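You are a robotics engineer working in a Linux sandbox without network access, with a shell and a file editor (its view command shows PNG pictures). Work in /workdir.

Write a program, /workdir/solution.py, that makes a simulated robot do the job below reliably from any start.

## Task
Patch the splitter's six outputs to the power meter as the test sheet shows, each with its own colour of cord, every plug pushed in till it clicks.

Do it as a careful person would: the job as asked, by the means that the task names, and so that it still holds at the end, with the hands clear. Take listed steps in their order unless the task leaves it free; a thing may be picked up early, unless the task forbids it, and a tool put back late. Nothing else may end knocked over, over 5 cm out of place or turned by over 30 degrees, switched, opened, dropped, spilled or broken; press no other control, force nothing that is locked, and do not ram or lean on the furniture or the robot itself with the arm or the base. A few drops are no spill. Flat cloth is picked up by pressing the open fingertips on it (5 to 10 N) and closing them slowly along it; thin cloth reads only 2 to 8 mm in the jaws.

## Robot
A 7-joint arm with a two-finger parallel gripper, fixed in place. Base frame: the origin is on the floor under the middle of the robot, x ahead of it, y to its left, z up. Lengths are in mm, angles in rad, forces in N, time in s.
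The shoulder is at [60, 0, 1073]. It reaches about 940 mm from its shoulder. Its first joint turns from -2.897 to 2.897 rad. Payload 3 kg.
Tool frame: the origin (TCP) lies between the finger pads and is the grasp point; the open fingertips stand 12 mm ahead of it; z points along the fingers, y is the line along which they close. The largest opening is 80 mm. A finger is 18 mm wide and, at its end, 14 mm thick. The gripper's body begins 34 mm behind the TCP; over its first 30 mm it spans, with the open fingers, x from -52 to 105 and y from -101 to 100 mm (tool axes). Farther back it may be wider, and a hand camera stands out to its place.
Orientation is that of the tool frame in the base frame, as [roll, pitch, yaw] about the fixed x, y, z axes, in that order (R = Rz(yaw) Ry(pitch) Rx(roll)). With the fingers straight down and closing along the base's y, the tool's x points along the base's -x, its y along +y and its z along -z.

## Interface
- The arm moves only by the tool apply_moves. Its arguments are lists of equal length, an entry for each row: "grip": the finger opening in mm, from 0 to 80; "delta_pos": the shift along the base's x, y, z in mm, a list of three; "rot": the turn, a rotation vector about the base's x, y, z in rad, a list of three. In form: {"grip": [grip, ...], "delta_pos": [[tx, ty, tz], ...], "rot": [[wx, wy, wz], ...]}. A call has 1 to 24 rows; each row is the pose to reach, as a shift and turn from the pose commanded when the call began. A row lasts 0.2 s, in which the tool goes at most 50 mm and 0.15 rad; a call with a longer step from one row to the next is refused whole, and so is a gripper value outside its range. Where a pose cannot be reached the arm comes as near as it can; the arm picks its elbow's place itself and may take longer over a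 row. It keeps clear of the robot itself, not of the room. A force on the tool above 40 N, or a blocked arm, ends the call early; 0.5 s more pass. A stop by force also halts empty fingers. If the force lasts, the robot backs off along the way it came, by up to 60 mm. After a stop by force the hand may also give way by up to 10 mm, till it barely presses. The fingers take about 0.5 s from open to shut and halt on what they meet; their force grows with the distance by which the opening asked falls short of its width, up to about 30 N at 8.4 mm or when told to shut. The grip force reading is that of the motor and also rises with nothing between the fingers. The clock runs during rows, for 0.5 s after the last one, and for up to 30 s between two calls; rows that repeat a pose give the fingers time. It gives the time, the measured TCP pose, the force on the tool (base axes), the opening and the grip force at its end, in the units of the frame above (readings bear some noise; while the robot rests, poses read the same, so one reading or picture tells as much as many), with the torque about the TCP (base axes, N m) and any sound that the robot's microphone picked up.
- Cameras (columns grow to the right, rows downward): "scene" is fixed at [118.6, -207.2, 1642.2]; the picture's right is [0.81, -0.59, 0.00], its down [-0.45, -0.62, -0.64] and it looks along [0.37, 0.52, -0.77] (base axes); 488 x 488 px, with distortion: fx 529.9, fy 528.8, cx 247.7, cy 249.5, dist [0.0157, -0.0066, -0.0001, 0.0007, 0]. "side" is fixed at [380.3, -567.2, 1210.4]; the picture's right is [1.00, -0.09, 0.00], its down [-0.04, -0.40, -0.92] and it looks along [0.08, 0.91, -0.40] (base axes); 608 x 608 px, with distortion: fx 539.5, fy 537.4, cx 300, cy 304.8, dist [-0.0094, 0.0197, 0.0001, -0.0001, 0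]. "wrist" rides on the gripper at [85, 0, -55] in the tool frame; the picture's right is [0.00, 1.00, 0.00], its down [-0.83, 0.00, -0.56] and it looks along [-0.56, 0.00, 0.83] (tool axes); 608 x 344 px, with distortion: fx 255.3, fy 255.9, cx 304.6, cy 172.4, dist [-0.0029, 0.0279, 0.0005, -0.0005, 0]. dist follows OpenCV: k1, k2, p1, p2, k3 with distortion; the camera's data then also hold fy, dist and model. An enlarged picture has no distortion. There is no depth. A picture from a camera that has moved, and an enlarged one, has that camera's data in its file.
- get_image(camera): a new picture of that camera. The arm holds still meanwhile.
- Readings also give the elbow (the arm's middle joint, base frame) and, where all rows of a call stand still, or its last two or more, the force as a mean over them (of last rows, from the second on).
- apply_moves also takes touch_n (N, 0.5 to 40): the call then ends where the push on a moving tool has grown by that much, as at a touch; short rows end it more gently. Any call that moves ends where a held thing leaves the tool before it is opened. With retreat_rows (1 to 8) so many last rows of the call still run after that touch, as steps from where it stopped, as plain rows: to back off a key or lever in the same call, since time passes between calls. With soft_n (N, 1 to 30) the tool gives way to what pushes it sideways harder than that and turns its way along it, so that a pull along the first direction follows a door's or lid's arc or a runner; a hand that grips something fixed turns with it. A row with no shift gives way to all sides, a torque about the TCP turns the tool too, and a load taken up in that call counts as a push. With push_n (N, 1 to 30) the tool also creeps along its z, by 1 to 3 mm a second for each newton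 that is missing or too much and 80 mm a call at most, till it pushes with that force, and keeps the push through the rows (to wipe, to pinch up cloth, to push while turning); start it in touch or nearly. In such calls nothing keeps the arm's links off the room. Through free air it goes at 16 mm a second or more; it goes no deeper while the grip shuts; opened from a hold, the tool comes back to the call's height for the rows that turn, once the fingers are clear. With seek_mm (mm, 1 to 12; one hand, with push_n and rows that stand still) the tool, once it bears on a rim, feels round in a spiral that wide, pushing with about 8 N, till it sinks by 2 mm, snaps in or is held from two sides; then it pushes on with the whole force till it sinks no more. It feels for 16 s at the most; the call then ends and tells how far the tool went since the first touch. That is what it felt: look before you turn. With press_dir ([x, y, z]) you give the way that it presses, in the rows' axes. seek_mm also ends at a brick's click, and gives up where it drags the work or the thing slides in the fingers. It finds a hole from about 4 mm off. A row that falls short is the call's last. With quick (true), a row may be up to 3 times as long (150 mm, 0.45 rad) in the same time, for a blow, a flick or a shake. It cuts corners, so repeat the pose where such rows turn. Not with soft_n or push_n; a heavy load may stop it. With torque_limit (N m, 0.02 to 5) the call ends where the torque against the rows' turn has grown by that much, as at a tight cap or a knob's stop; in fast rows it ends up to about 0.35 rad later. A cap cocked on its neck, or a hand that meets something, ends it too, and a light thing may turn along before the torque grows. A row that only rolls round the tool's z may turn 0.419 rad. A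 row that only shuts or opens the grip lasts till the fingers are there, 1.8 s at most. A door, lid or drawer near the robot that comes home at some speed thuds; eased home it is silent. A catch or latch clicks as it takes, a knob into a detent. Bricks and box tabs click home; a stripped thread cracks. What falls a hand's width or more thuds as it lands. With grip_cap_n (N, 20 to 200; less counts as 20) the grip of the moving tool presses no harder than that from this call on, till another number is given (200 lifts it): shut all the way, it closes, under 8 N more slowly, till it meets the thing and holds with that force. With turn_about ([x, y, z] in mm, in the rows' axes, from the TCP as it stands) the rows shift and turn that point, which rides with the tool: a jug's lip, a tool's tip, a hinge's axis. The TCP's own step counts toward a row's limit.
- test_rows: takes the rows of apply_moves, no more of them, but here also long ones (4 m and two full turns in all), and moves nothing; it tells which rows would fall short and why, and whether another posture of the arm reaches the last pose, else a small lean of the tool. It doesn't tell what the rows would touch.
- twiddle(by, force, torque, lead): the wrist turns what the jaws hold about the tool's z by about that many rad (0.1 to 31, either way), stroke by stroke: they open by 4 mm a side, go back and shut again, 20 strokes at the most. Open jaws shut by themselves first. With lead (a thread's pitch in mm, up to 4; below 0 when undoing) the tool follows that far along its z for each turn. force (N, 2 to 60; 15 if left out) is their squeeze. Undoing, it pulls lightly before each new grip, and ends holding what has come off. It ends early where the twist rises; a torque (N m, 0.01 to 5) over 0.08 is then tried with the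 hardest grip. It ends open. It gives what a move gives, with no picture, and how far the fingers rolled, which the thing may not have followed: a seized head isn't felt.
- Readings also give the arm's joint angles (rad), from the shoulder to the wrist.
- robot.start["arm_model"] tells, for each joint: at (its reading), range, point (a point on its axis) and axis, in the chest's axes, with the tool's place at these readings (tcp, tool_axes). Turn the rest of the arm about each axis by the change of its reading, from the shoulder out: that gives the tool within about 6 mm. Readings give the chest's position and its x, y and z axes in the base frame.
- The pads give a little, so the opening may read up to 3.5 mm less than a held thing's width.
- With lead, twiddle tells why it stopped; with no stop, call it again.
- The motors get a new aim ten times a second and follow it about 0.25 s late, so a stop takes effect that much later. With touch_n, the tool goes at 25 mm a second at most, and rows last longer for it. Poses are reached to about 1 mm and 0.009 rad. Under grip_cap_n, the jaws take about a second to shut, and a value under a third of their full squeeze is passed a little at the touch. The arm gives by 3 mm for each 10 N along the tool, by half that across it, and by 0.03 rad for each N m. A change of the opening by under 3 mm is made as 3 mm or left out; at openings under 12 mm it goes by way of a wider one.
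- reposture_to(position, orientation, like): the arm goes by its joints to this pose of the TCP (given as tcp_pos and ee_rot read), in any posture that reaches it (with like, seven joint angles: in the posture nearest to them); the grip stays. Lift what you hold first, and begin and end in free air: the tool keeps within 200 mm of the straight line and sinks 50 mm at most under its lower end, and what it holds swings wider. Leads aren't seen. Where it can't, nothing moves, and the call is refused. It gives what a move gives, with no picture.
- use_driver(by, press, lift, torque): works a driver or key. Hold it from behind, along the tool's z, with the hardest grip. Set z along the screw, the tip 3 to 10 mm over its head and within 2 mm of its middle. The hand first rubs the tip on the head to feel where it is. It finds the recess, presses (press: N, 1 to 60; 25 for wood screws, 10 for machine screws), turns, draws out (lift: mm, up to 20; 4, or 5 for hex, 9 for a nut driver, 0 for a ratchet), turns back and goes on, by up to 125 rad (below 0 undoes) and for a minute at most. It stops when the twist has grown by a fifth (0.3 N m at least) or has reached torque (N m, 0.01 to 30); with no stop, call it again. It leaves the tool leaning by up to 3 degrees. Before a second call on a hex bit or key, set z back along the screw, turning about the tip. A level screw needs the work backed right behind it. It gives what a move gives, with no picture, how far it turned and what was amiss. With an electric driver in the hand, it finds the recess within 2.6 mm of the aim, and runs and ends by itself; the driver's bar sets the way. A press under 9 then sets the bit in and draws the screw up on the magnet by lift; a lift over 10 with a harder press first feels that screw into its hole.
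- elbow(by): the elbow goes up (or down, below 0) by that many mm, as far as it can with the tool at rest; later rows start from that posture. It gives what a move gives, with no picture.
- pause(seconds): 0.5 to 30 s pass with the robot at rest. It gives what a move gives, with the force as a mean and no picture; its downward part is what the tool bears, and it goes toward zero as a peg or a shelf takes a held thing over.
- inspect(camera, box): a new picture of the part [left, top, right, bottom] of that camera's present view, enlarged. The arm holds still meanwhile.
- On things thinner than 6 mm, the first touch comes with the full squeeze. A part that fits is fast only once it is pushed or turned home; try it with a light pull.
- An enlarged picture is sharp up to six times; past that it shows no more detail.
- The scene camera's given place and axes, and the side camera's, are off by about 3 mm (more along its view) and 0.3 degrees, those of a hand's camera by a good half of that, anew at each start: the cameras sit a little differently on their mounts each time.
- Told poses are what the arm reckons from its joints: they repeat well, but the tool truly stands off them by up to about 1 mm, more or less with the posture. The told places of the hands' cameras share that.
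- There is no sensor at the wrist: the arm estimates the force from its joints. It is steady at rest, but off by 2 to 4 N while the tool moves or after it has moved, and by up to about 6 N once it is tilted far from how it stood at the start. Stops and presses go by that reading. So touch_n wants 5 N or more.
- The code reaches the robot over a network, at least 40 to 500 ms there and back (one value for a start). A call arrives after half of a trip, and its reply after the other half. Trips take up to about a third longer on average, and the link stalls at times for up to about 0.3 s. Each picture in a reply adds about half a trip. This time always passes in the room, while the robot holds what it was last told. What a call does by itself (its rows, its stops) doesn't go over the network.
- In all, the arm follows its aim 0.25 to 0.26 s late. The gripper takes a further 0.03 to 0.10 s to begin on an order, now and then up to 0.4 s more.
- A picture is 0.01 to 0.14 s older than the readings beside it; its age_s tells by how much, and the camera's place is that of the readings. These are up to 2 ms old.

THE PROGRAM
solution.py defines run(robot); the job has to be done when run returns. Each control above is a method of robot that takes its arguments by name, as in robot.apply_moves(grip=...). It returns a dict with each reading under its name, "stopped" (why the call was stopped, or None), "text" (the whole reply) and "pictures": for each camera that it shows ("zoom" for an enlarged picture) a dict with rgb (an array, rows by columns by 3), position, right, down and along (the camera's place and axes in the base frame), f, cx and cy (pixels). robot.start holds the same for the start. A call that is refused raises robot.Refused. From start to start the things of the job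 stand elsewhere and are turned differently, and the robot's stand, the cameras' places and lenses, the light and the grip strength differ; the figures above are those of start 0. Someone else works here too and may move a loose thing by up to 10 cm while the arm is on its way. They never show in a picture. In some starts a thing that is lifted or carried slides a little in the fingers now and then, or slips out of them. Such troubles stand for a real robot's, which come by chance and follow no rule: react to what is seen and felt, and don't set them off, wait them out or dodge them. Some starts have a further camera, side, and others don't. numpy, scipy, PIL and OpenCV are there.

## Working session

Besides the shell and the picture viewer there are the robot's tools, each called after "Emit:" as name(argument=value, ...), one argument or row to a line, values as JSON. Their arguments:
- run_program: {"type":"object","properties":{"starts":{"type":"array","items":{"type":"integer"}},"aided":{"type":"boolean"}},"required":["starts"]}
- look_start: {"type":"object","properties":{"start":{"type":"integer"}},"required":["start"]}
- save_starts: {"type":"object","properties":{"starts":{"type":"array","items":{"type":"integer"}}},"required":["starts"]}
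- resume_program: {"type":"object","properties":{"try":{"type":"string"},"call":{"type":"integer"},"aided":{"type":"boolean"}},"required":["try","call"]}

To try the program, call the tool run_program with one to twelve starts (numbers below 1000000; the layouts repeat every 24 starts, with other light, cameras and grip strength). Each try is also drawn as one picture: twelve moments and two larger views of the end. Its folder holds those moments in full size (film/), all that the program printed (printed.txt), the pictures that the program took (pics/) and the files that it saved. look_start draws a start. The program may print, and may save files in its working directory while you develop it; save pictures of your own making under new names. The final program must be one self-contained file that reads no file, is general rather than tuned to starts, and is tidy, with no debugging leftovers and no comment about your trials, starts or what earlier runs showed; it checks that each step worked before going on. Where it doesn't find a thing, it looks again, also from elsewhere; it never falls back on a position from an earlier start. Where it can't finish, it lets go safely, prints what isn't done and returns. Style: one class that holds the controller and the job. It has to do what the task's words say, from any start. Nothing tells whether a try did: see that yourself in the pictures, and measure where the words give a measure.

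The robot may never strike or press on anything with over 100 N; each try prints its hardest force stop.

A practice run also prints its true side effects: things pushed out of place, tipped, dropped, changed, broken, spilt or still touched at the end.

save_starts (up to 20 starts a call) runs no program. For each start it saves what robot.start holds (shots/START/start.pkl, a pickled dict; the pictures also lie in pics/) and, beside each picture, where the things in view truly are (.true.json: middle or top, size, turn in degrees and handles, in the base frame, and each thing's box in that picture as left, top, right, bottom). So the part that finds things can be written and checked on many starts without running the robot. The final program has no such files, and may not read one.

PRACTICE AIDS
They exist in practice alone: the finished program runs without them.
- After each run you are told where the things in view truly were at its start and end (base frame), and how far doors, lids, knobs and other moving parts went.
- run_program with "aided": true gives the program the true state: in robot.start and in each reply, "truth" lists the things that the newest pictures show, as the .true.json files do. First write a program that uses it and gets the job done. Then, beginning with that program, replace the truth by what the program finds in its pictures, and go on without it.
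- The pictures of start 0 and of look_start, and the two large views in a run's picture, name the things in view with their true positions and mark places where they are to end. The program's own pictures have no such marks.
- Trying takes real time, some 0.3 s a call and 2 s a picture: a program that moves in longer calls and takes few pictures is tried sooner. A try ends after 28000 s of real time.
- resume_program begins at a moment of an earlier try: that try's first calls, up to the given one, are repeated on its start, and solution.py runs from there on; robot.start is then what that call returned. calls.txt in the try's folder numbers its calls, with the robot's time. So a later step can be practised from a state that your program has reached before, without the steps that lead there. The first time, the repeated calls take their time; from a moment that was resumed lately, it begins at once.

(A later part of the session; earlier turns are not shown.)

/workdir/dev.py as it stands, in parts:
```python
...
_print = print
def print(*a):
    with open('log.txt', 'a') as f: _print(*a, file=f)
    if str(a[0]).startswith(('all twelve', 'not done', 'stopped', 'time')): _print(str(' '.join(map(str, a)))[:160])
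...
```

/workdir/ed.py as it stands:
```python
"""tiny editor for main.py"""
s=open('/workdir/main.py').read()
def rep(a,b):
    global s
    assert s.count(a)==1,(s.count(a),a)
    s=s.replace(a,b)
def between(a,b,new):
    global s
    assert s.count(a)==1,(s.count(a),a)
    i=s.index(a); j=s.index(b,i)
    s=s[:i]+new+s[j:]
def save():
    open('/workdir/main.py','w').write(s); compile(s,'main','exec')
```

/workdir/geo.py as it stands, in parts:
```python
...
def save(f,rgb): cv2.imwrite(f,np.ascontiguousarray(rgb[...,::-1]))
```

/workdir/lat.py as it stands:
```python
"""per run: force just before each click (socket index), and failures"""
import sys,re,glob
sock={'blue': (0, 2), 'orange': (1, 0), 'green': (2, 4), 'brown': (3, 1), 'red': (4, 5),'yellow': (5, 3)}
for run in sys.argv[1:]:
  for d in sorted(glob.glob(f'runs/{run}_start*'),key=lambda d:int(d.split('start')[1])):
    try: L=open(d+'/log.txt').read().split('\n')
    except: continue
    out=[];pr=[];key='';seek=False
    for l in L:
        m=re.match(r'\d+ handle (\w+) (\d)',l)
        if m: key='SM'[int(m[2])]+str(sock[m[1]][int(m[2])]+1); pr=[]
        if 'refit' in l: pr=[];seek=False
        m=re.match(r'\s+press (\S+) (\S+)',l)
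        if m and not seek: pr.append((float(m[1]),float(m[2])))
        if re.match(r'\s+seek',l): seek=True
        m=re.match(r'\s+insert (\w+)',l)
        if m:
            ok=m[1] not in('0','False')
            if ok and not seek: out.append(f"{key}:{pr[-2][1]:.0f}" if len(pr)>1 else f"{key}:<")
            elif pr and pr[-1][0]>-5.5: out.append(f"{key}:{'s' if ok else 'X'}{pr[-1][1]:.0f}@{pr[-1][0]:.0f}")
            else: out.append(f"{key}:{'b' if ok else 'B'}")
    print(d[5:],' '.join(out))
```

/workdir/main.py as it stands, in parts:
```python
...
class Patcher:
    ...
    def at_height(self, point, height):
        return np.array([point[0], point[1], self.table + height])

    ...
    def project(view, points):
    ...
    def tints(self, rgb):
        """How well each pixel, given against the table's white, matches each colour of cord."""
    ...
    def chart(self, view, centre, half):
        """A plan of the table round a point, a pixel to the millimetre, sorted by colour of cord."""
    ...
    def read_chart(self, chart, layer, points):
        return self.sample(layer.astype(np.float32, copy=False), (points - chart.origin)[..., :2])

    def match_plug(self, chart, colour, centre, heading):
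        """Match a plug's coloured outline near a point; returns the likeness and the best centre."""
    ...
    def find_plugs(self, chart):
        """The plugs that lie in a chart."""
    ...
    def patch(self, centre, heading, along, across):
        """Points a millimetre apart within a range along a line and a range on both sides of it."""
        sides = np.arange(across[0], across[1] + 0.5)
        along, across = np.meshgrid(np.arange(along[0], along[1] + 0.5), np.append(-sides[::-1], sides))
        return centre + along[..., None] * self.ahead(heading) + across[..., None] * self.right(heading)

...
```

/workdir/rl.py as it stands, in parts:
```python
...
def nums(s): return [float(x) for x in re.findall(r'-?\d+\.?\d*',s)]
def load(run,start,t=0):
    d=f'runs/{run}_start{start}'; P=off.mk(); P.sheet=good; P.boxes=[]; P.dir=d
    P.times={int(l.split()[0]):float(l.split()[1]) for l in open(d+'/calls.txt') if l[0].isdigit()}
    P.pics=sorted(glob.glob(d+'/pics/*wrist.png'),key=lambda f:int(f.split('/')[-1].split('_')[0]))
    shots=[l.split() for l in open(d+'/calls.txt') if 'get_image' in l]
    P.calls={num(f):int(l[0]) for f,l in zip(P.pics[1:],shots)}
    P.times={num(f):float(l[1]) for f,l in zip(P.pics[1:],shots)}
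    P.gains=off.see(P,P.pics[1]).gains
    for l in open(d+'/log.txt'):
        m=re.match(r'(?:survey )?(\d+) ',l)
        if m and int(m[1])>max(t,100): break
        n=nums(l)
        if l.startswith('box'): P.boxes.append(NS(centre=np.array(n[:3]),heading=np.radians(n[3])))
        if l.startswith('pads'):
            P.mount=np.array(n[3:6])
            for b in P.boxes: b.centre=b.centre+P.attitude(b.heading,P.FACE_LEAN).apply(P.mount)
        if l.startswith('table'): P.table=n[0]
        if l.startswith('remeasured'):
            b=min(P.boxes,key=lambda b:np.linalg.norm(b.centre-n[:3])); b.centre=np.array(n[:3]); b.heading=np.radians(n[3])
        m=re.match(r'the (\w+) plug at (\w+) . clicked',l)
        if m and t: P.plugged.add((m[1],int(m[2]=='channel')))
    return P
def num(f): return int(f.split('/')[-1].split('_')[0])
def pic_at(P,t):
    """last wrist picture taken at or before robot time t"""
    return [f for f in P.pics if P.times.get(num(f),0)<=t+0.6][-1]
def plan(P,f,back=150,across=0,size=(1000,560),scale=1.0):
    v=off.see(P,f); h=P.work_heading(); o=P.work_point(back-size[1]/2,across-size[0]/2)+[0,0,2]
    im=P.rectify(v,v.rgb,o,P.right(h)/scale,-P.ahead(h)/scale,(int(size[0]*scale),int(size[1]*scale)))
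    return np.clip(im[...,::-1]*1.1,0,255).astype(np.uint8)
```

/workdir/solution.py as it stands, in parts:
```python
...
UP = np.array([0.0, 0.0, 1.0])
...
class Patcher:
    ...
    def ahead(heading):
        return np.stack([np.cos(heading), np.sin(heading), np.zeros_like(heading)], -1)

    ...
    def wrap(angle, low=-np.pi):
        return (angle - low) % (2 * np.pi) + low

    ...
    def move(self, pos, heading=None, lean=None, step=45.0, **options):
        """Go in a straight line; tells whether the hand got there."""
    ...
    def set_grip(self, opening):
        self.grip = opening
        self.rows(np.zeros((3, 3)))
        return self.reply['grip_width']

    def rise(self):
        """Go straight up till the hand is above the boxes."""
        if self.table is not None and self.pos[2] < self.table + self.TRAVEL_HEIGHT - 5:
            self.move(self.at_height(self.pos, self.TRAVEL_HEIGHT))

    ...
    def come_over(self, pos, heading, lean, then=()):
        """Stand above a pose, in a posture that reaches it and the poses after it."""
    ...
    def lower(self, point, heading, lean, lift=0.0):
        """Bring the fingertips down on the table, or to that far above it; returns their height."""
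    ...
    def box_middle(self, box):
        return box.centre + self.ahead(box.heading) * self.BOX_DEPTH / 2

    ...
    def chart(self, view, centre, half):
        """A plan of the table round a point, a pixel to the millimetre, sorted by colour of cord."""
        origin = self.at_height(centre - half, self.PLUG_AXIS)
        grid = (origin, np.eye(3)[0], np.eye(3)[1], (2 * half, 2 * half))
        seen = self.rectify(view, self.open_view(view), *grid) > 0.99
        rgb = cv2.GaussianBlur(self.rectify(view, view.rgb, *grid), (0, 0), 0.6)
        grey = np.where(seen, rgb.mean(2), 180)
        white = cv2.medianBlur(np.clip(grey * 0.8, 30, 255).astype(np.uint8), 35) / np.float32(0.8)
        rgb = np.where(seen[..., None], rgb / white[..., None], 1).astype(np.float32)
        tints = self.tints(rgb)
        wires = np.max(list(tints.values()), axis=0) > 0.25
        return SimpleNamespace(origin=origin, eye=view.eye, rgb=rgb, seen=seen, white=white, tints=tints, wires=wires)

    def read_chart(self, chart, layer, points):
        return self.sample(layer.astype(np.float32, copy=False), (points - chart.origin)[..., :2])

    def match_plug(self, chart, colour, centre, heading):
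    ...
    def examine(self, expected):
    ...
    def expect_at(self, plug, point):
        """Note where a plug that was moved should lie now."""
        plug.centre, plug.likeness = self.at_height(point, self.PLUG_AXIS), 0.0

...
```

Emit:
run_program(
  starts=[2,4,14,20],
  aided=true,
)

```text
start 2: the program ran to its end; ended at 1637 s after 807 calls; force stops 0; side effects: none; picture: runs/050_start2/film.png
truly, at the start (base frame, mm): blue patch cord middle [622.0, 192.0, 742.0]; blue plug middle [666.0, 487.0, 744.0], turned -8.0 degrees; blue plug middle [579.0, -104.0, 744.0], turned 172.0 degrees; orange patch cord middle [442.0, 110.0, 742.0]; orange plug middle [443.0, 408.0, 744.0], turned 0.0 degrees; orange plug middle [442.0, -188.0, 744.0], turned 180.0 degrees; green patch cord middle [630.0, 170.0, 742.0]; green plug middle [619.0, 465.0, 744.0], turned 1.0 degrees; green plug middle [635.0, -126.0, 744.0], turned -178.0 degrees; brown patch cord middle [539.0, 182.0, 742.0]; brown plug middle [561.0, 479.0, 744.0], turned -4.0 degrees; brown plug middle [517.0, -115.0, 744.0], turned 176.0 degrees; red patch cord middle [696.0, 57.0, 742.0]; red plug middle [660.0, 353.0, 744.0], turned 6.0 degrees; red plug middle [735.0, -239.0, 744.0], turned -173.0 degrees; yellow patch cord middle [470.0, 72.0, 742.0]
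truly, at the end (base frame, mm): blue patch cord middle [575.0, 136.0, 753.0]; blue plug middle [678.0, 343.0, 782.0], turned -84.0 degrees; blue plug middle [702.0, -50.0, 782.0], turned -87.0 degrees; orange patch cord middle [550.0, 140.0, 755.0]; orange plug middle [681.0, 305.0, 782.0], turned -84.0 degrees; orange plug middle [698.0, 26.0, 782.0], turned -87.0 degrees; green patch cord middle [565.0, 101.0, 753.0]; green plug middle [684.0, 268.0, 782.0], turned -85.0 degrees; green plug middle [596.0, -129.0, 750.0], turned -178.0 degrees; brown patch cord middle [558.0, 71.0, 755.0]; brown plug middle [687.0, 230.0, 782.0], turned -84.0 degrees; brown plug middle [700.0, -12.0, 782.0], turned -87.0 degrees; red patch cord middle [573.0, 12.0, 752.0]; red plug middle [690.0, 192.0, 782.0], turned -85.0 degrees; red plug middle [707.0, -163.0, 782.0], turned -88.0 degrees; yellow patch cord middle [564.0, -5.0, 752.0]
not done: the green plug at channel E
time 1637

start 4: the program ran to its end; ended at 1207 s after 712 calls; force stops 0; side effects: none; picture: runs/050_start4/film.png
truly, at the start (base frame, mm): blue patch cord middle [430.0, 370.0, 742.0]; blue plug middle [417.0, 668.0, 744.0], turned 2.0 degrees; blue plug middle [442.0, 72.0, 744.0], turned -178.0 degrees; orange patch cord middle [328.0, 275.0, 742.0]; orange plug middle [313.0, 573.0, 744.0], turned 3.0 degrees; orange plug middle [344.0, -23.0, 744.0], turned -177.0 degrees; green patch cord middle [559.0, 355.0, 742.0]; green plug middle [602.0, 650.0, 744.0], turned -8.0 degrees; green plug middle [514.0, 60.0, 744.0], turned 173.0 degrees; brown patch cord middle [401.0, 265.0, 742.0]; brown plug middle [360.0, 560.0, 744.0], turned 8.0 degrees; brown plug middle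 [441.0, -31.0, 744.0], turned -172.0 degrees; red patch cord middle [518.0, 209.0, 742.0]; red plug middle [480.0, 505.0, 744.0], turned 8.0 degrees; red plug middle [563.0, -86.0, 744.0], turned -172.0 degrees; yellow patch cord middle [352.0, 395.0, 742.0]
truly, at the end (base frame, mm): blue patch cord middle [437.0, 372.0, 755.0]; blue plug middle [575.0, 545.0, 782.0], turned -92.0 degrees; blue plug middle [557.0, 187.0, 782.0], turned -93.0 degrees; orange patch cord middle [467.0, 340.0, 759.0]; orange plug middle [574.0, 506.0, 782.0], turned -91.0 degrees; orange plug middle [567.0, 129.0, 764.0], turned -127.0 degrees; green patch cord middle [412.0, 376.0, 749.0]; green plug middle [573.0, 469.0, 782.0], turned -92.0 degrees; green plug middle [474.0, 165.0, 744.0], turned -113.0 degrees; brown patch cord middle [418.0, 312.0, 757.0]; brown plug middle [571.0, 431.0, 782.0], turned -92.0 degrees; brown plug middle [560.0, 225.0, 782.0], turned -92.0 degrees; red patch cord middle [431.0, 260.0, 755.0]; red plug middle [571.0, 393.0, 782.0], turned -92.0 degrees; red plug middle [553.0, 73.0, 782.0], turned -93.0 degrees; yellow patch cord middle [419.0, 281.0, 757.0]
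not done: the orange plug at channel A, the green plug at channel E
time 1207

start 14: the program ran to its end; ended at 1079 s after 590 calls; force stops 0; side effects: none; picture: runs/050_start14/film.png
truly, at the start (base frame, mm): blue patch cord middle [430.0, -461.0, 742.0]; blue plug middle [727.0, -483.0, 744.0], turned -94.0 degrees; blue plug middle [133.0, -439.0, 744.0], turned 86.0 degrees; orange patch cord middle [377.0, -343.0, 742.0]; orange plug middle [675.0, -342.0, 744.0], turned -90.0 degrees; orange plug middle [79.0, -344.0, 744.0], turned 90.0 degrees; green patch cord middle [323.0, -612.0, 742.0]; green plug middle [618.0, -568.0, 744.0], turned -82.0 degrees; green plug middle [28.0, -656.0, 744.0], turned 98.0 degrees; brown patch cord middle [291.0, -385.0, 742.0]; brown plug middle [586.0, -426.0, 744.0], turned -97.0 degrees; brown plug middle [-4.0, -359.0, 744.0], turned 84.0 degrees; red patch cord middle [249.0, -505.0, 742.0]; red plug middle [548.0, -499.0, 744.0], turned -89.0 degrees; red plug middle [-49.0, -512.0, 744.0], turned 91.0 degrees; yellow patch cord middle [280.0, -401.0, 742.0]
truly, at the end (base frame, mm): blue patch cord middle [398.0, -471.0, 755.0]; blue plug middle [591.0, -586.0, 782.0], turned -172.0 degrees; blue plug middle [235.0, -612.0, 784.0], turned -175.0 degrees; orange patch cord middle [429.0, -454.0, 757.0]; orange plug middle [553.0, -592.0, 782.0], turned -170.0 degrees; orange plug middle [311.0, -604.0, 785.0], turned -176.0 degrees; green patch cord middle [328.0, -568.0, 753.0]; green plug middle [517.0, -598.0, 782.0], turned -172.0 degrees; green plug middle [159.0, -617.0, 784.0], turned -175.0 degrees; brown patch cord middle [350.0, -459.0, 755.0]; brown plug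 middle [478.0, -603.0, 781.0], turned -171.0 degrees; brown plug middle [273.0, -608.0, 784.0], turned -175.0 degrees; red patch cord middle [263.0, -485.0, 753.0]; red plug middle [441.0, -609.0, 782.0], turned -172.0 degrees; red plug middle [121.0, -620.0, 784.0], turned -175.0 degrees; yellow patch cord middle [250.0, -478.0, 758.0]
all twelve plugs are seated
time 1079

start 20: the program ran to its end; ended at 1477 s after 865 calls; force stops 0; side effects: none; picture: runs/050_start20/film.png
truly, at the start (base frame, mm): blue patch cord middle [422.0, 450.0, 742.0]; blue plug middle [221.0, 671.0, 744.0], turned 43.0 degrees; blue plug middle [622.0, 229.0, 744.0], turned -138.0 degrees; orange patch cord middle [350.0, 404.0, 742.0]; orange plug middle [166.0, 636.0, 744.0], turned 39.0 degrees; orange plug middle [534.0, 176.0, 744.0], turned -135.0 degrees; green patch cord middle [497.0, 552.0, 742.0]; green plug middle [329.0, 798.0, 744.0], turned 34.0 degrees; green plug middle [667.0, 307.0, 747.0], turned -145.0 degrees; brown patch cord middle [439.0, 300.0, 742.0]; brown plug middle [195.0, 471.0, 744.0], turned 55.0 degrees; brown plug middle [684.0, 129.0, 744.0], turned -125.0 degrees; red patch cord middle [565.0, 386.0, 742.0]; red plug middle [329.0, 568.0, 744.0], turned 51.0 degrees; red plug middle [803.0, 207.0, 744.0], turned -127.0 degrees; yellow patch cord middle [338.0, 503.0, 742.0]
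truly, at the end (base frame, mm): blue patch cord middle [364.0, 349.0, 747.0]; blue plug middle [226.0, 482.0, 746.0], turned -19.0 degrees; blue plug middle [620.0, 395.0, 782.0], turned -49.0 degrees; orange patch cord middle [415.0, 463.0, 755.0]; orange plug middle [396.0, 679.0, 782.0], turned -55.0 degrees; orange plug middle [569.0, 451.0, 782.0], turned -48.0 degrees; green patch cord middle [443.0, 444.0, 753.0]; green plug middle [419.0, 648.0, 782.0], turned -55.0 degrees; green plug middle [670.0, 337.0, 782.0], turned -49.0 degrees; brown patch cord middle [416.0, 417.0, 755.0]; brown plug middle [441.0, 617.0, 782.0], turned -55.0 degrees; brown plug middle [594.0, 423.0, 782.0], turned -48.0 degrees; red patch cord middle [493.0, 360.0, 754.0]; red plug middle [462.0, 585.0, 782.0], turned -54.0 degrees; red plug middle [694.0, 308.0, 782.0], turned -48.0 degrees; yellow patch cord middle [376.0, 357.0, 748.0]
not done: the blue plug at output 1, the yellow plug at output 6
time 1477
```

```bash
cd /workdir; sed -i 's/(press|refit|seated/(press|wiggle|refit|seated/' lg.py; python3 lg.py 050 2 | sed 's/pick /p/g; s/insert 1 [^|]*|OK/OK/g; s/remeasured \[[^]]*\]/rm/g' | cut -c1-330 | tail -n +2; python3 lat.py 050
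```

```text
50 gre1 (634,-125,-87) .99 t0 |rake d 85 c32 at [647 -43] stroke 139 |h0.2 |
76 gre1 (549,-94,-50) .99 t1 D |pdeep 6.7 20  |
103 gre1 (549,-95,-51) .99 t2 D |pdeep 7 20  |
128 gre1 (550,-96,-52) .99 t3 D |R-3 c40 at [552 -98] -52 sk0 to [572 -68] -47 body |h4.3 |width 7.6 |handle by yellow 1 [('red', 1)] |
156 yel1 (468,-225,-90) .98 t0 D |pdeep 0.1 7.8  |OK |L67/42 |L61/40 |L53/36 |L45/31 |L37/26 |L30/21 |L22/16 |L15/11 |L6/4 |L1/1 |rm 3.5 19.2 moved 41.5 |wall -1 red -12 0.46 |wall -1 orange -12 0.24 |wall 1 red 4 1 |wall 1 brown 2 0.09 |
260 red0 (659,353,94) .99 t0 |drag h7.8 |
281 red0 (623,348,96) .99 t1 |rake d 55 c15 at [645 296] stroke 90 |h-0.1 |
305 red1 (732,-223,-78) .91 t0 |rake d 225 c88 at [680 -9] stroke 220 |h-0 |
335 blu0 (646,459,57) .99 t0 |rake d 55 c15 at [640 416] stroke 81 |h0.1 |
357 gre0 (588,463,50) .99 t0 D |@ 372 the held thing left the tool; the commanded pose is [-0, 0, 2] |phigh 4.3 0  |
378 gre1 (492,-90,-55) .98 t4 D X |R45 c125 at [468 -53] -64 sk0 to [497 22] -70 cord |h2.9 |width 0 |S0 |
414 blu0 (678,421,25) .98 t1 |R40 c33 at [642 405] 26 sk0 to [608 468] 5 cord |h-0 |width 0 |truth off [2.4 -0.6 3 ] -1 [739, 754] |
444 blu0 (648,466,-5) .98 t2 D |pdeep -0.1 8  |OK |
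501 blu1 (511,-20,-51) .99 t0 D |pdeep 0.4 7.8  |OK |
551 red1 (644,-154,-24) .99 t1 |R40 c33 at [609 -138] -24 sk0 to [558 -147] -25 cord |h-0 |width 0.8 |truth off [4.1 7.7 -0.1] -2 [740, 748] |
579 red0 (577,312,68) .94 t2 D |phigh 4.4 4.8  |truth off [3.8 6.3 -0.1] -1 [740, 748] |
602 red0 (577,314,68) .95 t3 D X |R-3 c40 at [578 317] 68 sk0 to [578 276] 65 body |h4.1 |width 7.6 |
631 red0 (588,289,79) .99 t4 D |R40 c33 at [581 251] 83 sk0 to [571 210] 80 cord |h-0.1 |width 0.4 |no brown [473 -98 744] 0.97 |S1 |
716 red1 (593,-168,-25) .99 t2 D |pdeep -0.3 7.8  |OK |
759 yel0 (479,301,115) .97 t0 D |phigh 3.3 7.6  |OK |
812 ora1 (442,-188,-89) .98 t0 D |pdeep 0.2 8  |OK |
868 gre0 (604,463,64) .98 t1 D |R40 c33 at [587 428] 65 sk0 to [497 447] 64 cord |h0 |width 1 |
899 bro0 (557,474,76) .97 t0 D |pdeep -0.1 7.8  |OK |
949 red0 (585,266,78) .97 t5 |rake d 60 c47 at [590 208] stroke 45 |h0.1 |
971 red0 (562,257,59) .97 t6 D X |phigh 4.1 7.6  |OK |
1013 ora0 (441,408,86) .99 t0 D |pdeep -0.1 7.8  |OK |
1065 gre0 (515,451,89) .99 t2 D |R-3 c40 at [515 454] 89 sk0 to [495 424] 95 body |h3.1 |width 7.8 |
1095 gre0 (494,426,106) .99 t3 D |pdeep -0.2 7.8  |OK |
1149 gre1 (465,-93,-60) .99 t5 D |
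1152 bro1 (460,-110,-56) .86 t0 D |phigh 8.2 20  |
1174 bro1 (460,-110,-55) .97 t1 D |R95 c52 at [411 -30] -64 sk0 to [458 -26] -64 cord |h0.1 |width 0 |
1201 bro1 (472,-119,-80) .97 t2 D |phigh 4 7.8  |OK |
1262 gre1 (475,-88,-54) .98 t10 D |R45 c67 at [450 -52] -63 sk0 to [410 -51] -56 cord |h0.1 |width 0.6 |
1290 gre1 (433,-92,-52) .96 t11 D |R-3 c78 at [435 -94] -52 sk0 to [434 -54] -56 body |h3.6 |width 7.2 |truth off [0.8 -0 0.9] -89 [739, 750] |
1316 gre1 (430,-57,-43) .98 t12 D |pdeep 0 7.2  |truth off [0.7 0.7 0.9] -91 [739, 750] |
1334 gre1 (429,-59,-44) .98 t13 D |R55 c-12 at [395 -17] -70 sk0 lean 15 to [404 -50] -56 roll |h-0 |width 0.6 |truth off [0.5 0.9 -0.1] 125 [740, 749] |
1372 gre1 (450,-76,-21) .97 t14 D |R40 c101 at [414 -61] -51 sk-20 to [404 -19] -26 cord |h-0.1 |width 0.6 |truth off [0.6 0.3 -0.1] 156 [740, 749] |
1397 gre1 (431,-67,-24) .98 t15 D |pdeep 0.4 7  |truth off [0.5 1.9 -0.2] 158 [740, 749] |
1430 gre1 (432,-69,-24) .99 t16 D |R75 c25 at [383 -21] -93 sk0 lean 15 to [487 -65] -86 roll |h0.6 |width 1.2 |truth off [0.5 1.9 3.6] -161 [740, 755] |
1477 gre1 (534,-102,19) .97 t17 D X |R55 c179 at [484 -106] 20 sk60 to [443 -106] -41 cord |h3.1 |width 0 |truth off [-0.5 -0.4 2.6] -141 [740, 755] |
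1505 gre1 (536,-100,28) .97 t18 D X |R-3 c174 at [539 -98] 28 sk0 to [539 -168] 34 body |h3.8 |width 7.4 |truth off [1 0.5 0.6] 179 [740, 750] |
1535 gre1 (538,-168,22) .98 t19 D |pdeep 0.5 7  |insert 0 0.3 z -0.1 |insert 0 0.2 z 0 |@ 1609 it sank and bears again, or is held from two sides; [1, -0, -0] |seek -7.7 |insert 0 -0.7 z 1.7 |failed, arrived True None 7 [-1.7 -0.2 0 ] |rm 2.8 13 moved 42.2 |rm 5.1 11.7 moved 3.1 |rm 2.9 13 moved 41.7 |not done: the green plug at
050_start2 M4:9 S1:10 M3:9 M6:12 S6:12 M1:9 S4:9 S5:7 S2:8 S3:12 M2:10 M5:B M5:B M5:B
050_start4 S2:10 S5:9 M3:10 M6:8 M4:B M4:B M4:b S3:11 M2:10 S1:B S1:11 S6:12 S4:11
050_start14 M3:11 S3:9 S5:10 S4:8 S6:B M5:7 M1:8 S1:10 M2:B M2:7 S2:10 M4:11 M6:11 S6:8
050_start20 S2:9 M5:11 S3:10 M4:9 S5:11 M1:B M1:B S4:11 M3:9 M6:9 M2:B M2:11
```

```bash
cd /workdir; cat > L <<'EOF'
#!/bin/bash
python3 /workdir/lg.py "$@" | sed 's/pick /p/g; s/insert 1 [^|]*|OK/OK/g; s/remeasured \[[^]]*\]/rm/g; s/ at \[[^]]*\]//g; s/ to \[[^]]*\]//g; s/truth off \[[^]]*\]/T/g; s/ |/|/g; s/|width /|w/g; s/ sk0//g; s/the held thing left the tool[^|]*/LEFT/g' | cut -c1-${W:-260} | tail -n +2
EOF
chmod +x L; ./L 050 4; echo; ./L 050 20
```

```text
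42 ora0 (311,573,92) .98 t0 D|pdeep 1.2 8.2 |OK|L41/43|L35/40|L27/33|L17/23|L8/14|L-1/5|L-6/-0|rm -2.3 23.5 moved 31|wall -1 green -7 0.93|
123 red0 (479,505,98) .99 t0|rake d 55 c15 stroke 54|h0.6|
143 red0 (453,503,78) .99 t1 D|phigh 3.7 7.8 |OK|
188 gre1 (513,62,-95) .97 t0|rake d 75 c23 stroke 122|h0.2|
218 gre0 (596,624,76) .95 t0|rake d 190 c114 stroke 220|h1.8|
246 blu1 (420,96,-79) .99 t0 D X|phigh 5.5 20 |
266 gre1 (437,87,-80) .98 t1 D|phigh 8.1 20 |
291 gre1 (437,87,-80) .98 t2 D|phigh 7.9 20 |
315 gre1 (437,86,-80) .97 t3 D|R50 c56 -83 -77 cord|h-0.2|w2|
345 gre1 (440,163,-48) .98 t4 D|R-3 c40 -48 -47 body|h3.5|w7.8|
371 red1 (496,51,-78) .98 t0|rake d 55 c15 stroke 68|h0.6|
393 blu1 (409,93,-80) .99 t1 D|phigh 3.5 7.8 |OK|T 0 [740, 749]|
434 ora1 (352,125,-104) .97 t0|R40 c128 -84 sk20 -93 cord|h1.8|w1.2|
464 red1 (472,38,-59) .99 t1 D|pdeep 0.1 7.8 |OK|
501 yel1 (372,100,-82) .85 t0 D|phigh 3.6 7.8 |insert 0 -0.3 z 0.5|insert 0 0.5 z -0.5|@ 572 it sank and bears again, or is held from two sides; [0, 1, -0]|seek -3.7|OK|
592 gre1 (489,171,-20) .72 t5|R70 c83 -12 sk20 -47 cord|h0.1|w0.8|S1|
656 gre0 (519,579,-11) .96 t1 D|pdeep -0.3 7.8 |OK|no brown [357 561 744] 0.94|S1|no brown [353 558 744] 0.9|S2|
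782 bro1 (436,-22,-71) .98 t0 D|pdeep -0.2 7.8 |OK|
832 blu0 (411,665,63) .98 t0 D|pdeep 0.5 7.8 |insert 0 -0.6 z -0.6|OK|
890 yel0 (340,648,88) .97 t0 D|pdeep 0.3 7.8 |OK|no green [473 168 744] 0.94|S1|
987 bro0 (354,557,74) .98 t0 D|pdeep 0.6 7.8 |OK|no green [473 166 744] 0.92|S2|rm -2.1 12.8 moved 30.8|rm -2.5 15 moved 2.6|S2|rm -2.2 13 moved 30.9|rm -2.6 15.8 moved 2.8|S2|rm -1.9 12.8 moved 30.9|rm -2.4 15.2 moved 3.3|S2|rm -2.1 12.6 moved 30.7|rm -2.5 15

42 ora0 (166,636,128) .99 t0 D|pdeep 1.1 7.9 |OK|L61/41|L55/36|L47/32|L40/28|L32/24|L25/19|L18/15|L9/10|L-0/4|L-4/2|L-7/-1|rm 34.8 19.3 moved 40.7|wall -1 green -5 0.97|wall 1 green -4 0.94|T 2 [741, 753]|
135 gre1 (667,308,-53) .98 t0 X|drag h11.5|
154 gre1 (659,303,-57) .98 t1|rake d 20 c34 stroke 110|h0.7|
177 gre1 (578,237,-58) .99 t2 D X|phigh 3.4 7.9 |OK|
222 gre0 (357,743,110) .95 t0|rake d 170 c66 stroke 170|h0.3|
248 gre0 (320,652,62) .98 t1 D|pdeep 0.4 7.9 |OK|
287 yel1 (503,262,-49) .98 t0 D|phigh 3.4 7.9 |OK|
336 red0 (282,540,121) .92 t0 D|phigh 3.8 7.9 |OK|
382 ora1 (515,196,-22) .98 t0 D|pdeep 0.5 7.9 |insert 0 -0.7 z 0.5|insert 0 -0.3 z 0.7|rm 41.6 16.3 moved 1.8|check 0 [(inf, 'orange', 1)]|the orange plug at channel A was pressed home|
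463 bro0 (195,469,145) .97 t0 D|pdeep 0.2 7.9 |OK|
509 blu1 (587,208,-53) .99 t0 D|phigh 3 7.7 |OK|
554 blu0 (220,652,130) .99 t0 D|phigh 8.1 20 |
579 yel0 (230,660,114) .95 t0 D|phigh 8.2 20 |
603 yel0 (228,660,112) .97 t1 D|R45 c70 149 sk40 113 cord|h0.2|w2|
632 yel0 (214,593,99) .78 t2 D|phigh 8.4 20 |
655 yel0 (215,591,95) .98 t3 D|R-3 c100 95 98 body|h8.1|
673 yel0 (214,591,96) .98 t4 D|
675 blu0 (204,589,105) .98 t1 D|R65 c42 108 113 cord|h0.1|w2|
702 blu0 (183,572,100) .99 t2 D|R45 c67 104 113 cord|h0.1|w2.2|
726 blu0 (147,540,116) .98 t3 D|phigh 8.1 20 |
747 red1 (752,218,-14) .98 t0|rake d 65 c19 stroke 97|h-0.1|
768 red1 (711,179,2) .99 t1 D|pdeep -0.2 7.9 |OK|
808 blu0 (148,540,116) .98 t4 D|R-3 c100 116 113 body|h8.2|
823 bro1 (661,140,-32) .98 t0 D|pdeep 0.2 7.9 |insert 0 0 z -0.3|OK|
884 yel0 (158,544,103) .98 t5 D|R40 c78 124 sk20 98 cord|h-0|w2|
909 yel0 (202,543,81) .95 t6 D|phigh 8.2 20 |
928 yel0 (199,546,75) .95 t7 D|R45 c136 87 83 cord|h0.1|w2.2|
951 yel0 (230,524,66) .95 t8 D|R-3 c144 66 68 body|h8.2|
963 yel0 (230,524,65) .95 t9 D|R115 c156 91 sk-20 91 cord|h-0.2|w2|
987 blu0 (231,568,96) .97 t5 D|phigh 8.1 20 |
1010 blu0 (230,568,95) .98 t6 D|R45 c103 96 98 cord|h-0.2|w2|
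1037 blu0 (196,548,97) .99 t7 D|R45 c127 98 98 cord|h-0|w2.2|
1060 blu0 (161,526,102) .98 t8 D|R-3 c137 102 98 body|h8.2|
1074 blu0 (161,526,102) .98 t9 D|phigh 8.6 20 |
1094 yel0 (173,528,88) .96 t10 D|phigh 8.5 20 |
1114 yel0 (172,528,84) .98 t11 D|R-3 c197 84 83 body|h8.3|
1127 yel0 (172,528,84) .98 t12 D|R45 c169 101 98 cord|h-0.1|w2.2|
1151 yel0 (204,509,79) .95 t13 D|phigh 8.3 20 |
1170 yel0 (196,510,70) .95 t14 D|R-3 c207 70 68 body|h8.3|
1183 blu0 (179,514,98) .97 t10 D|R40 c182 60 sk-40 lean 8 98 cord|h0.2|w2|
1206 blu0 (224,528,89) .99 t11 D|R-3 c172 89 lean 8 83 body|h8.4|
1222 blu0 (224,527,89) .98 t12 D|phigh 8.3 20 |
1244 blu0 (224,528,89) .98 t13 D|R55 c190 88 83 cord|h0.1|w2.2|
1267 blu0 (183,529,83) .97 t14 D|R-3 c216 83 lean 8 83 body|h8.5|
1280 yel0 (196,522,65) .95 t15 D|phigh 8.1 20 |
1298 yel0 (196,521,65) .98 t16 D|R60 c237 129 sk40 83 cord|h0.3|w1.8|
1322 yel0 (216,500,71) .95 t17 D|R-3 c249 71 lean 8 68 body|h7.8|
1335 yel0 (215,500,70) .96 t18 D|R-3 c265 70 lean 8 68 body|h7.5|
1347 yel0 (215,501,69) .97 t19 D|R60 c270 108 sk20 83 cord|h-0|w1.8|
1371 blu0 (223,485,85) .97 t15 D|phigh 8.3 20 |
1390 blu0 (223,486,85) .97 t16 D|R50 c224 66 sk-20 83 cord|h-0.2|w2.2|
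1422 blu0 (271,479,72) .99 t17 D|phigh 8.1 20 |
1440 blu0 (271,479,72) .98 t18 D|R-3 c268 72 68 body|h8.1|
1452 blu0 (270,480,71) .98 t19 D|R40 c251 68 68 cord|h-0.1|w2.2|rm 34.8 14 moved 40.8|rm 40.9 11.1 moved 2.3|not done: the blue plug at output 1, the yellow plug at output 6|time 1477
```

```bash
cd /workdir; cat > /tmp/t.py <<'EOF'
from rl import *
P=load('050',4,200)
ims=[]
for t in (188,246,434,501,592,700,945,1200):
    f=pic_at(P,t); im=plan(P,f,back=130,size=(900,400),scale=0.7); cv2.putText(im,str(t)+' '+str(num(f)),(5,20),0,0.7,(0,0,255),2); ims.append(im)
cv2.imwrite('v/a.png',np.vstack([np.hstack(ims[i:i+2]) for i in range(0,8,2)]))
EOF
python3 /tmp/t.py
```

```text
(no output)
```

View /workdir/v/a.png

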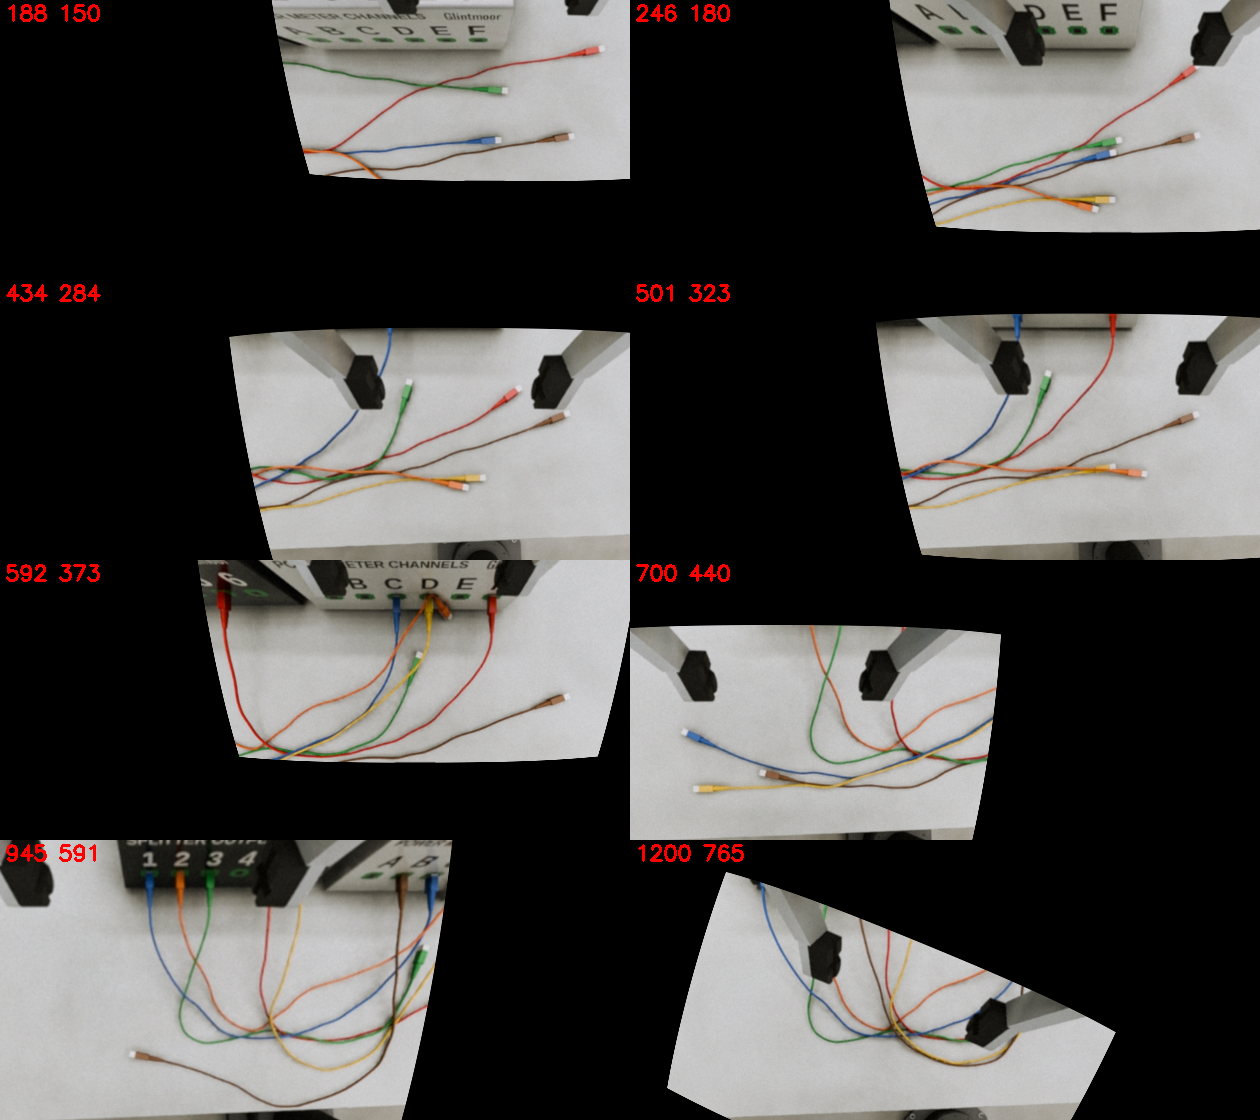

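```bash
cd /workdir; cat > /tmp/t.py <<'EOF'
from rl import *
P=load('050',4,690)
ims=[]
def dbg(f,colour,c):
    v=off.see(P,f); c=P.at_height(np.array(c+[0.]),4); ch=P.chart(v,c,280)
    best=max(((*P.match_plug(ch,colour,c,h),h) for h in np.radians(np.arange(0,360,3))),key=lambda x:x[0])
    l,cc,h=best; tint=ch.tints[colour]
    print(num(f),colour,round(l,2),cc.round(),round(np.degrees(h)),'solid',cv2.GaussianBlur(tint,(0,0),3.5)[265:295,265:295].max().round(2),'body',P.read_chart(ch,tint,P.patch(cc,h,(0,14),(0,2))).mean().round(2),'nose',P.read_chart(ch,tint,P.patch(cc,h,(21,26),(0,2))).mean().round(2),'seen',P.read_chart(ch,ch.seen,P.patch(cc,h,(-22,26),(0,7))).mean().round(2),[(p.colour,round(float(p.likeness),2)) for p in P.find_plugs(ch)])
    a=np.clip(ch.rgb[220:340,220:340,::-1]*200,0,255).astype(np.uint8); b=cv2.cvtColor(np.uint8(np.clip(tint[220:340,220:340],0,1)*255),cv2.COLOR_GRAY2BGR)
    ims.append(cv2.resize(np.vstack([a,b]),None,fx=1.7,fy=1.7))
for f in P.pics:
    t=P.times.get(num(f),0)
    if 690<t<704: dbg(f,'brown',[357.,561.])
P=load('050',4,920)
for f in P.pics:
    t=P.times.get(num(f),0)
    if 925<t<942: dbg(f,'green',[473.,168.])
cv2.imwrite('v/a.png',np.hstack(ims))
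EOF
python3 /tmp/t.py
```

```text
440 brown 0.77 [353. 557. 743.] 75 solid 0.54 body 0.12 nose 0.02 seen 1.0 [('blue', 0.98), ('yellow', 0.98), ('brown', 0.8), ('yellow', 0.73), ('yellow', 0.73)]
442 brown 0.69 [354. 558. 743.] 72 solid 0.48 body 0.03 nose 0.0 seen 1.0 [('blue', 0.97), ('yellow', 0.97), ('green', 0.77), ('orange', 0.73), ('yellow', 0.72), ('brown', 0.65)]
587 green 0.44 [475. 168. 743.] 330 solid 0.13 body 0.09 nose 0.0 seen 1.0 [('yellow', 0.76), ('brown', 0.66)]
589 green 0.63 [474. 163. 743.] 336 solid 0.25 body 0.44 nose 0.0 seen 1.0 [('yellow', 0.71), ('yellow', 0.71), ('brown', 0.66)]
```

View /workdir/v/a.png

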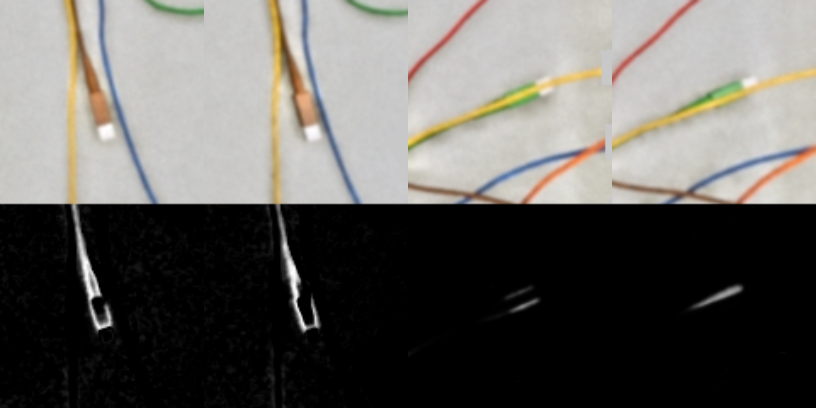

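```bash
cd /workdir; cat > col.py <<'EOF'
from rl import *
import json,pickle,os
rows=[]
for d in sorted(glob.glob('runs/04[45]_*')+glob.glob('runs/050_*')):
    run,start=d[5:8],d.split('start')[1]
    P=load(run,start)
    first={}
    for l in open(d+'/log.txt'):
        m=re.match(r'(\d+) handle (orange|brown) (\d) \[\s*(\S+)\s+(\S+)\s*\] (\S+) (\S+)',l)
        if m and float(m[7])>.9: first.setdefault((m[2],m[3]),(int(m[1]),np.array([float(m[4]),float(m[5]),744]),np.radians(float(m[6]))))
    for (colour,_),(t,c,h) in first.items():
        for f in P.pics:
            if not t-300<P.times.get(num(f),-999)<=t+.6: continue
            v=off.see(P,f); px=P.project(v,c)
            if not(40<px[0]<570 and 30<px[1]<230) or v.eye[2]<950: continue
            ch=P.chart(v,c,60); warm=ch.tints['orange']+ch.tints['brown']; ch.tints['w']=warm
            l,cc=P.match_plug(ch,'w',c,h)
            if l<.9 or np.linalg.norm(cc-c)>3: continue
            g=lambda a,w:[P.read_chart(ch,ch.rgb[...,k],P.patch(cc,h,a,w)).mean() for k in range(3)]
            rows.append((colour=='orange',int(run)*100+int(start),*g((1,13),(0,1)),*g((-18,-7),(0,0))))
R=np.array(rows,float); np.save('col.npy',R); print(len(R))
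import matplotlib; matplotlib.use('Agg'); import matplotlib.pyplot as plt
EOF
python3 col.py 2>&1 | tail -2; cat > /tmp/t.py <<'EOF'
import numpy as np,cv2
R=np.load('col.npy'); im=np.full((450,900,3),255,np.uint8)
for k,o in enumerate((2,5)):
    for r in R:
        rgb=r[o:o+3]; cv2.circle(im,(int(k*450+20+rgb.min()*450),int(440-np.ptp(rgb)*400)),2,(0,140,255) if r[0] else (20,60,100),-1)
    for b in (.62,.87): cv2.line(im,(k*450+20,int(440-b*1.03*400)),(int(k*450+20+.9*450),int(440-b*.13*400)),(200,0,0),1)
    for x in np.arange(0,.91,.1): cv2.putText(im,f'{x:.1f}',(int(k*450+10+x*450),448),0,.35,(0,0,0))
for y in np.arange(.1,1.1,.1): cv2.putText(im,f'{y:.1f}',(0,int(443-y*400)),0,.35,(0,0,0))
cv2.imwrite('v/a.png',im)
EOF
python3 /tmp/t.py
```

```text
    ^^^^^^^^^^^^^^^^^
ModuleNotFoundError: No module named 'matplotlib'
```

View /workdir/v/a.png

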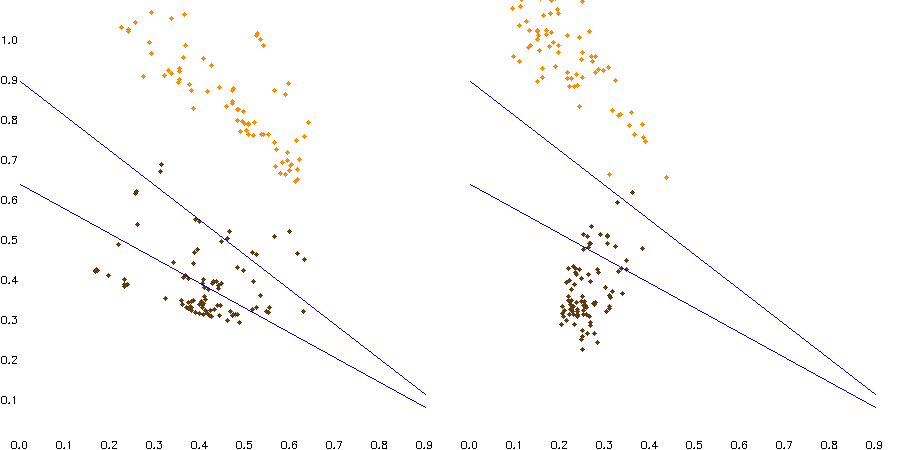

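```bash
cd /workdir; cat > mkexp.py <<'EOF'
"""mkexp.py RUN START T BODY: solution.py that resumes with the state of that run at time T"""
import sys,subprocess
from rl import *
run,start,t=sys.argv[1],int(sys.argv[2]),int(sys.argv[3])
P=load(run,start,t)
P0=load(run,start,0)
org=[]
for l in open(P.dir+'/log.txt'):
    if l.startswith('box'): n=nums(l); org.append(P.box_middle(NS(centre=np.array(n[:3]),heading=np.radians(n[3]))).round(1).tolist())
pre=f'''def run(robot):
    P = Patcher(robot); P.table = {P.table}; P.mount = np.array({P.mount.tolist()}); P.gains = np.array({P.gains.round(4).tolist()})
    P.boxes = [SimpleNamespace(centre=np.array(c), heading=h, origin=np.array(o)) for (c, h), o in zip({[(b.centre.round(1).tolist(),round(float(b.heading),4)) for b in P.boxes]}, {org})]
    P.sheet = {good}; P.plugged = {P.plugged or 'set()'}
    def tr(colour, c):
        t = min((t for t in P.truth if t['name'] == colour + ' plug'), key=lambda t: np.linalg.norm(np.array(t['centre']) - c))
        return t
    def at(colour, x, y):
        p = SimpleNamespace(colour=colour, centre=P.at_height(np.array([x, y, 0.]), 4), heading=0., likeness=0., chart=None); P.loose.append(p); return p
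'''
open('/tmp/exp.py','w').write(pre+''.join('    '+l for l in open(sys.argv[4])))
import os
subprocess.run(['python3','dev.py','/tmp/exp.py'],env={**os.environ,'CAP':'99999'})
print('call',max(int(l.split()[0]) for l in open(P.dir+'/calls.txt') if l[0].isdigit() and float(l.split()[1])<=t+0.6))
EOF
cat > /tmp/e.py <<'EOF'
from ed import *
rep('''        tints = self.tints(rgb)
        wires =''','''        tints = self.tints(rgb)
        # A brown plug's glossy top can be as bright as an orange cord, but not as an orange plug.
        bodies = cv2.morphologyEx(np.uint8(tints['orange'] + tints['brown'] > 0.3), cv2.MORPH_OPEN, np.ones((5, 5)))
        dull = bodies * (cv2.dilate(np.ptp(rgb, axis=2) + 0.6 * rgb.min(2), np.ones((9, 9))) < 0.95)
        tints['brown'] = np.minimum(tints['brown'] + 1.7 * dull * tints['orange'], 1).astype(np.float32)
        tints['orange'] *= 1 - dull
        wires =''')
save()
EOF
python3 /tmp/e.py; cat > x1.txt <<'EOF'
plug = at('green', 430, -57); out = []
for height, roll in ((25, 0), (40, 0), (35, 0.5), (35, -0.5), (50, 0.7), (50, -0.7)):
    plug = P.examine(plug)
    if plug is None: out.append('lost'); break
    t = tr('green', plug.centre); out.append(f"{t['foot_top_z']} {np.degrees(P.wrap(plug.heading - np.radians(t['yaw'] + 90))):.0f}")
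    P.grip = 20.0; P.come_over(P.at_height(plug.centre, 15), plug.heading, P.STEEP)
    P.lower(plug.centre + P.ahead(plug.heading) * 3, plug.heading, P.STEEP, 3.7); out.append(f'w{P.set_grip(0.0)} -> {height},{roll}')
    P.move(P.pos + UP * height)
    if roll: P.rows(np.zeros((7, 3)), np.outer(np.minimum(np.arange(1, 8) / 6, 1), P.ahead(plug.heading) * roll))
    P.set_grip(40.0); P.rise(); P.expect_at(plug, plug.centre)
plug = P.examine(plug)
if plug: t = tr('green', plug.centre); out.append(f"{t['foot_top_z']} {np.degrees(P.wrap(plug.heading - np.radians(t['yaw'] + 90))):.0f}")
_print('; '.join(out))
EOF
python3 mkexp.py 050 2 1316 x1.txt
```

```text
call 655
```

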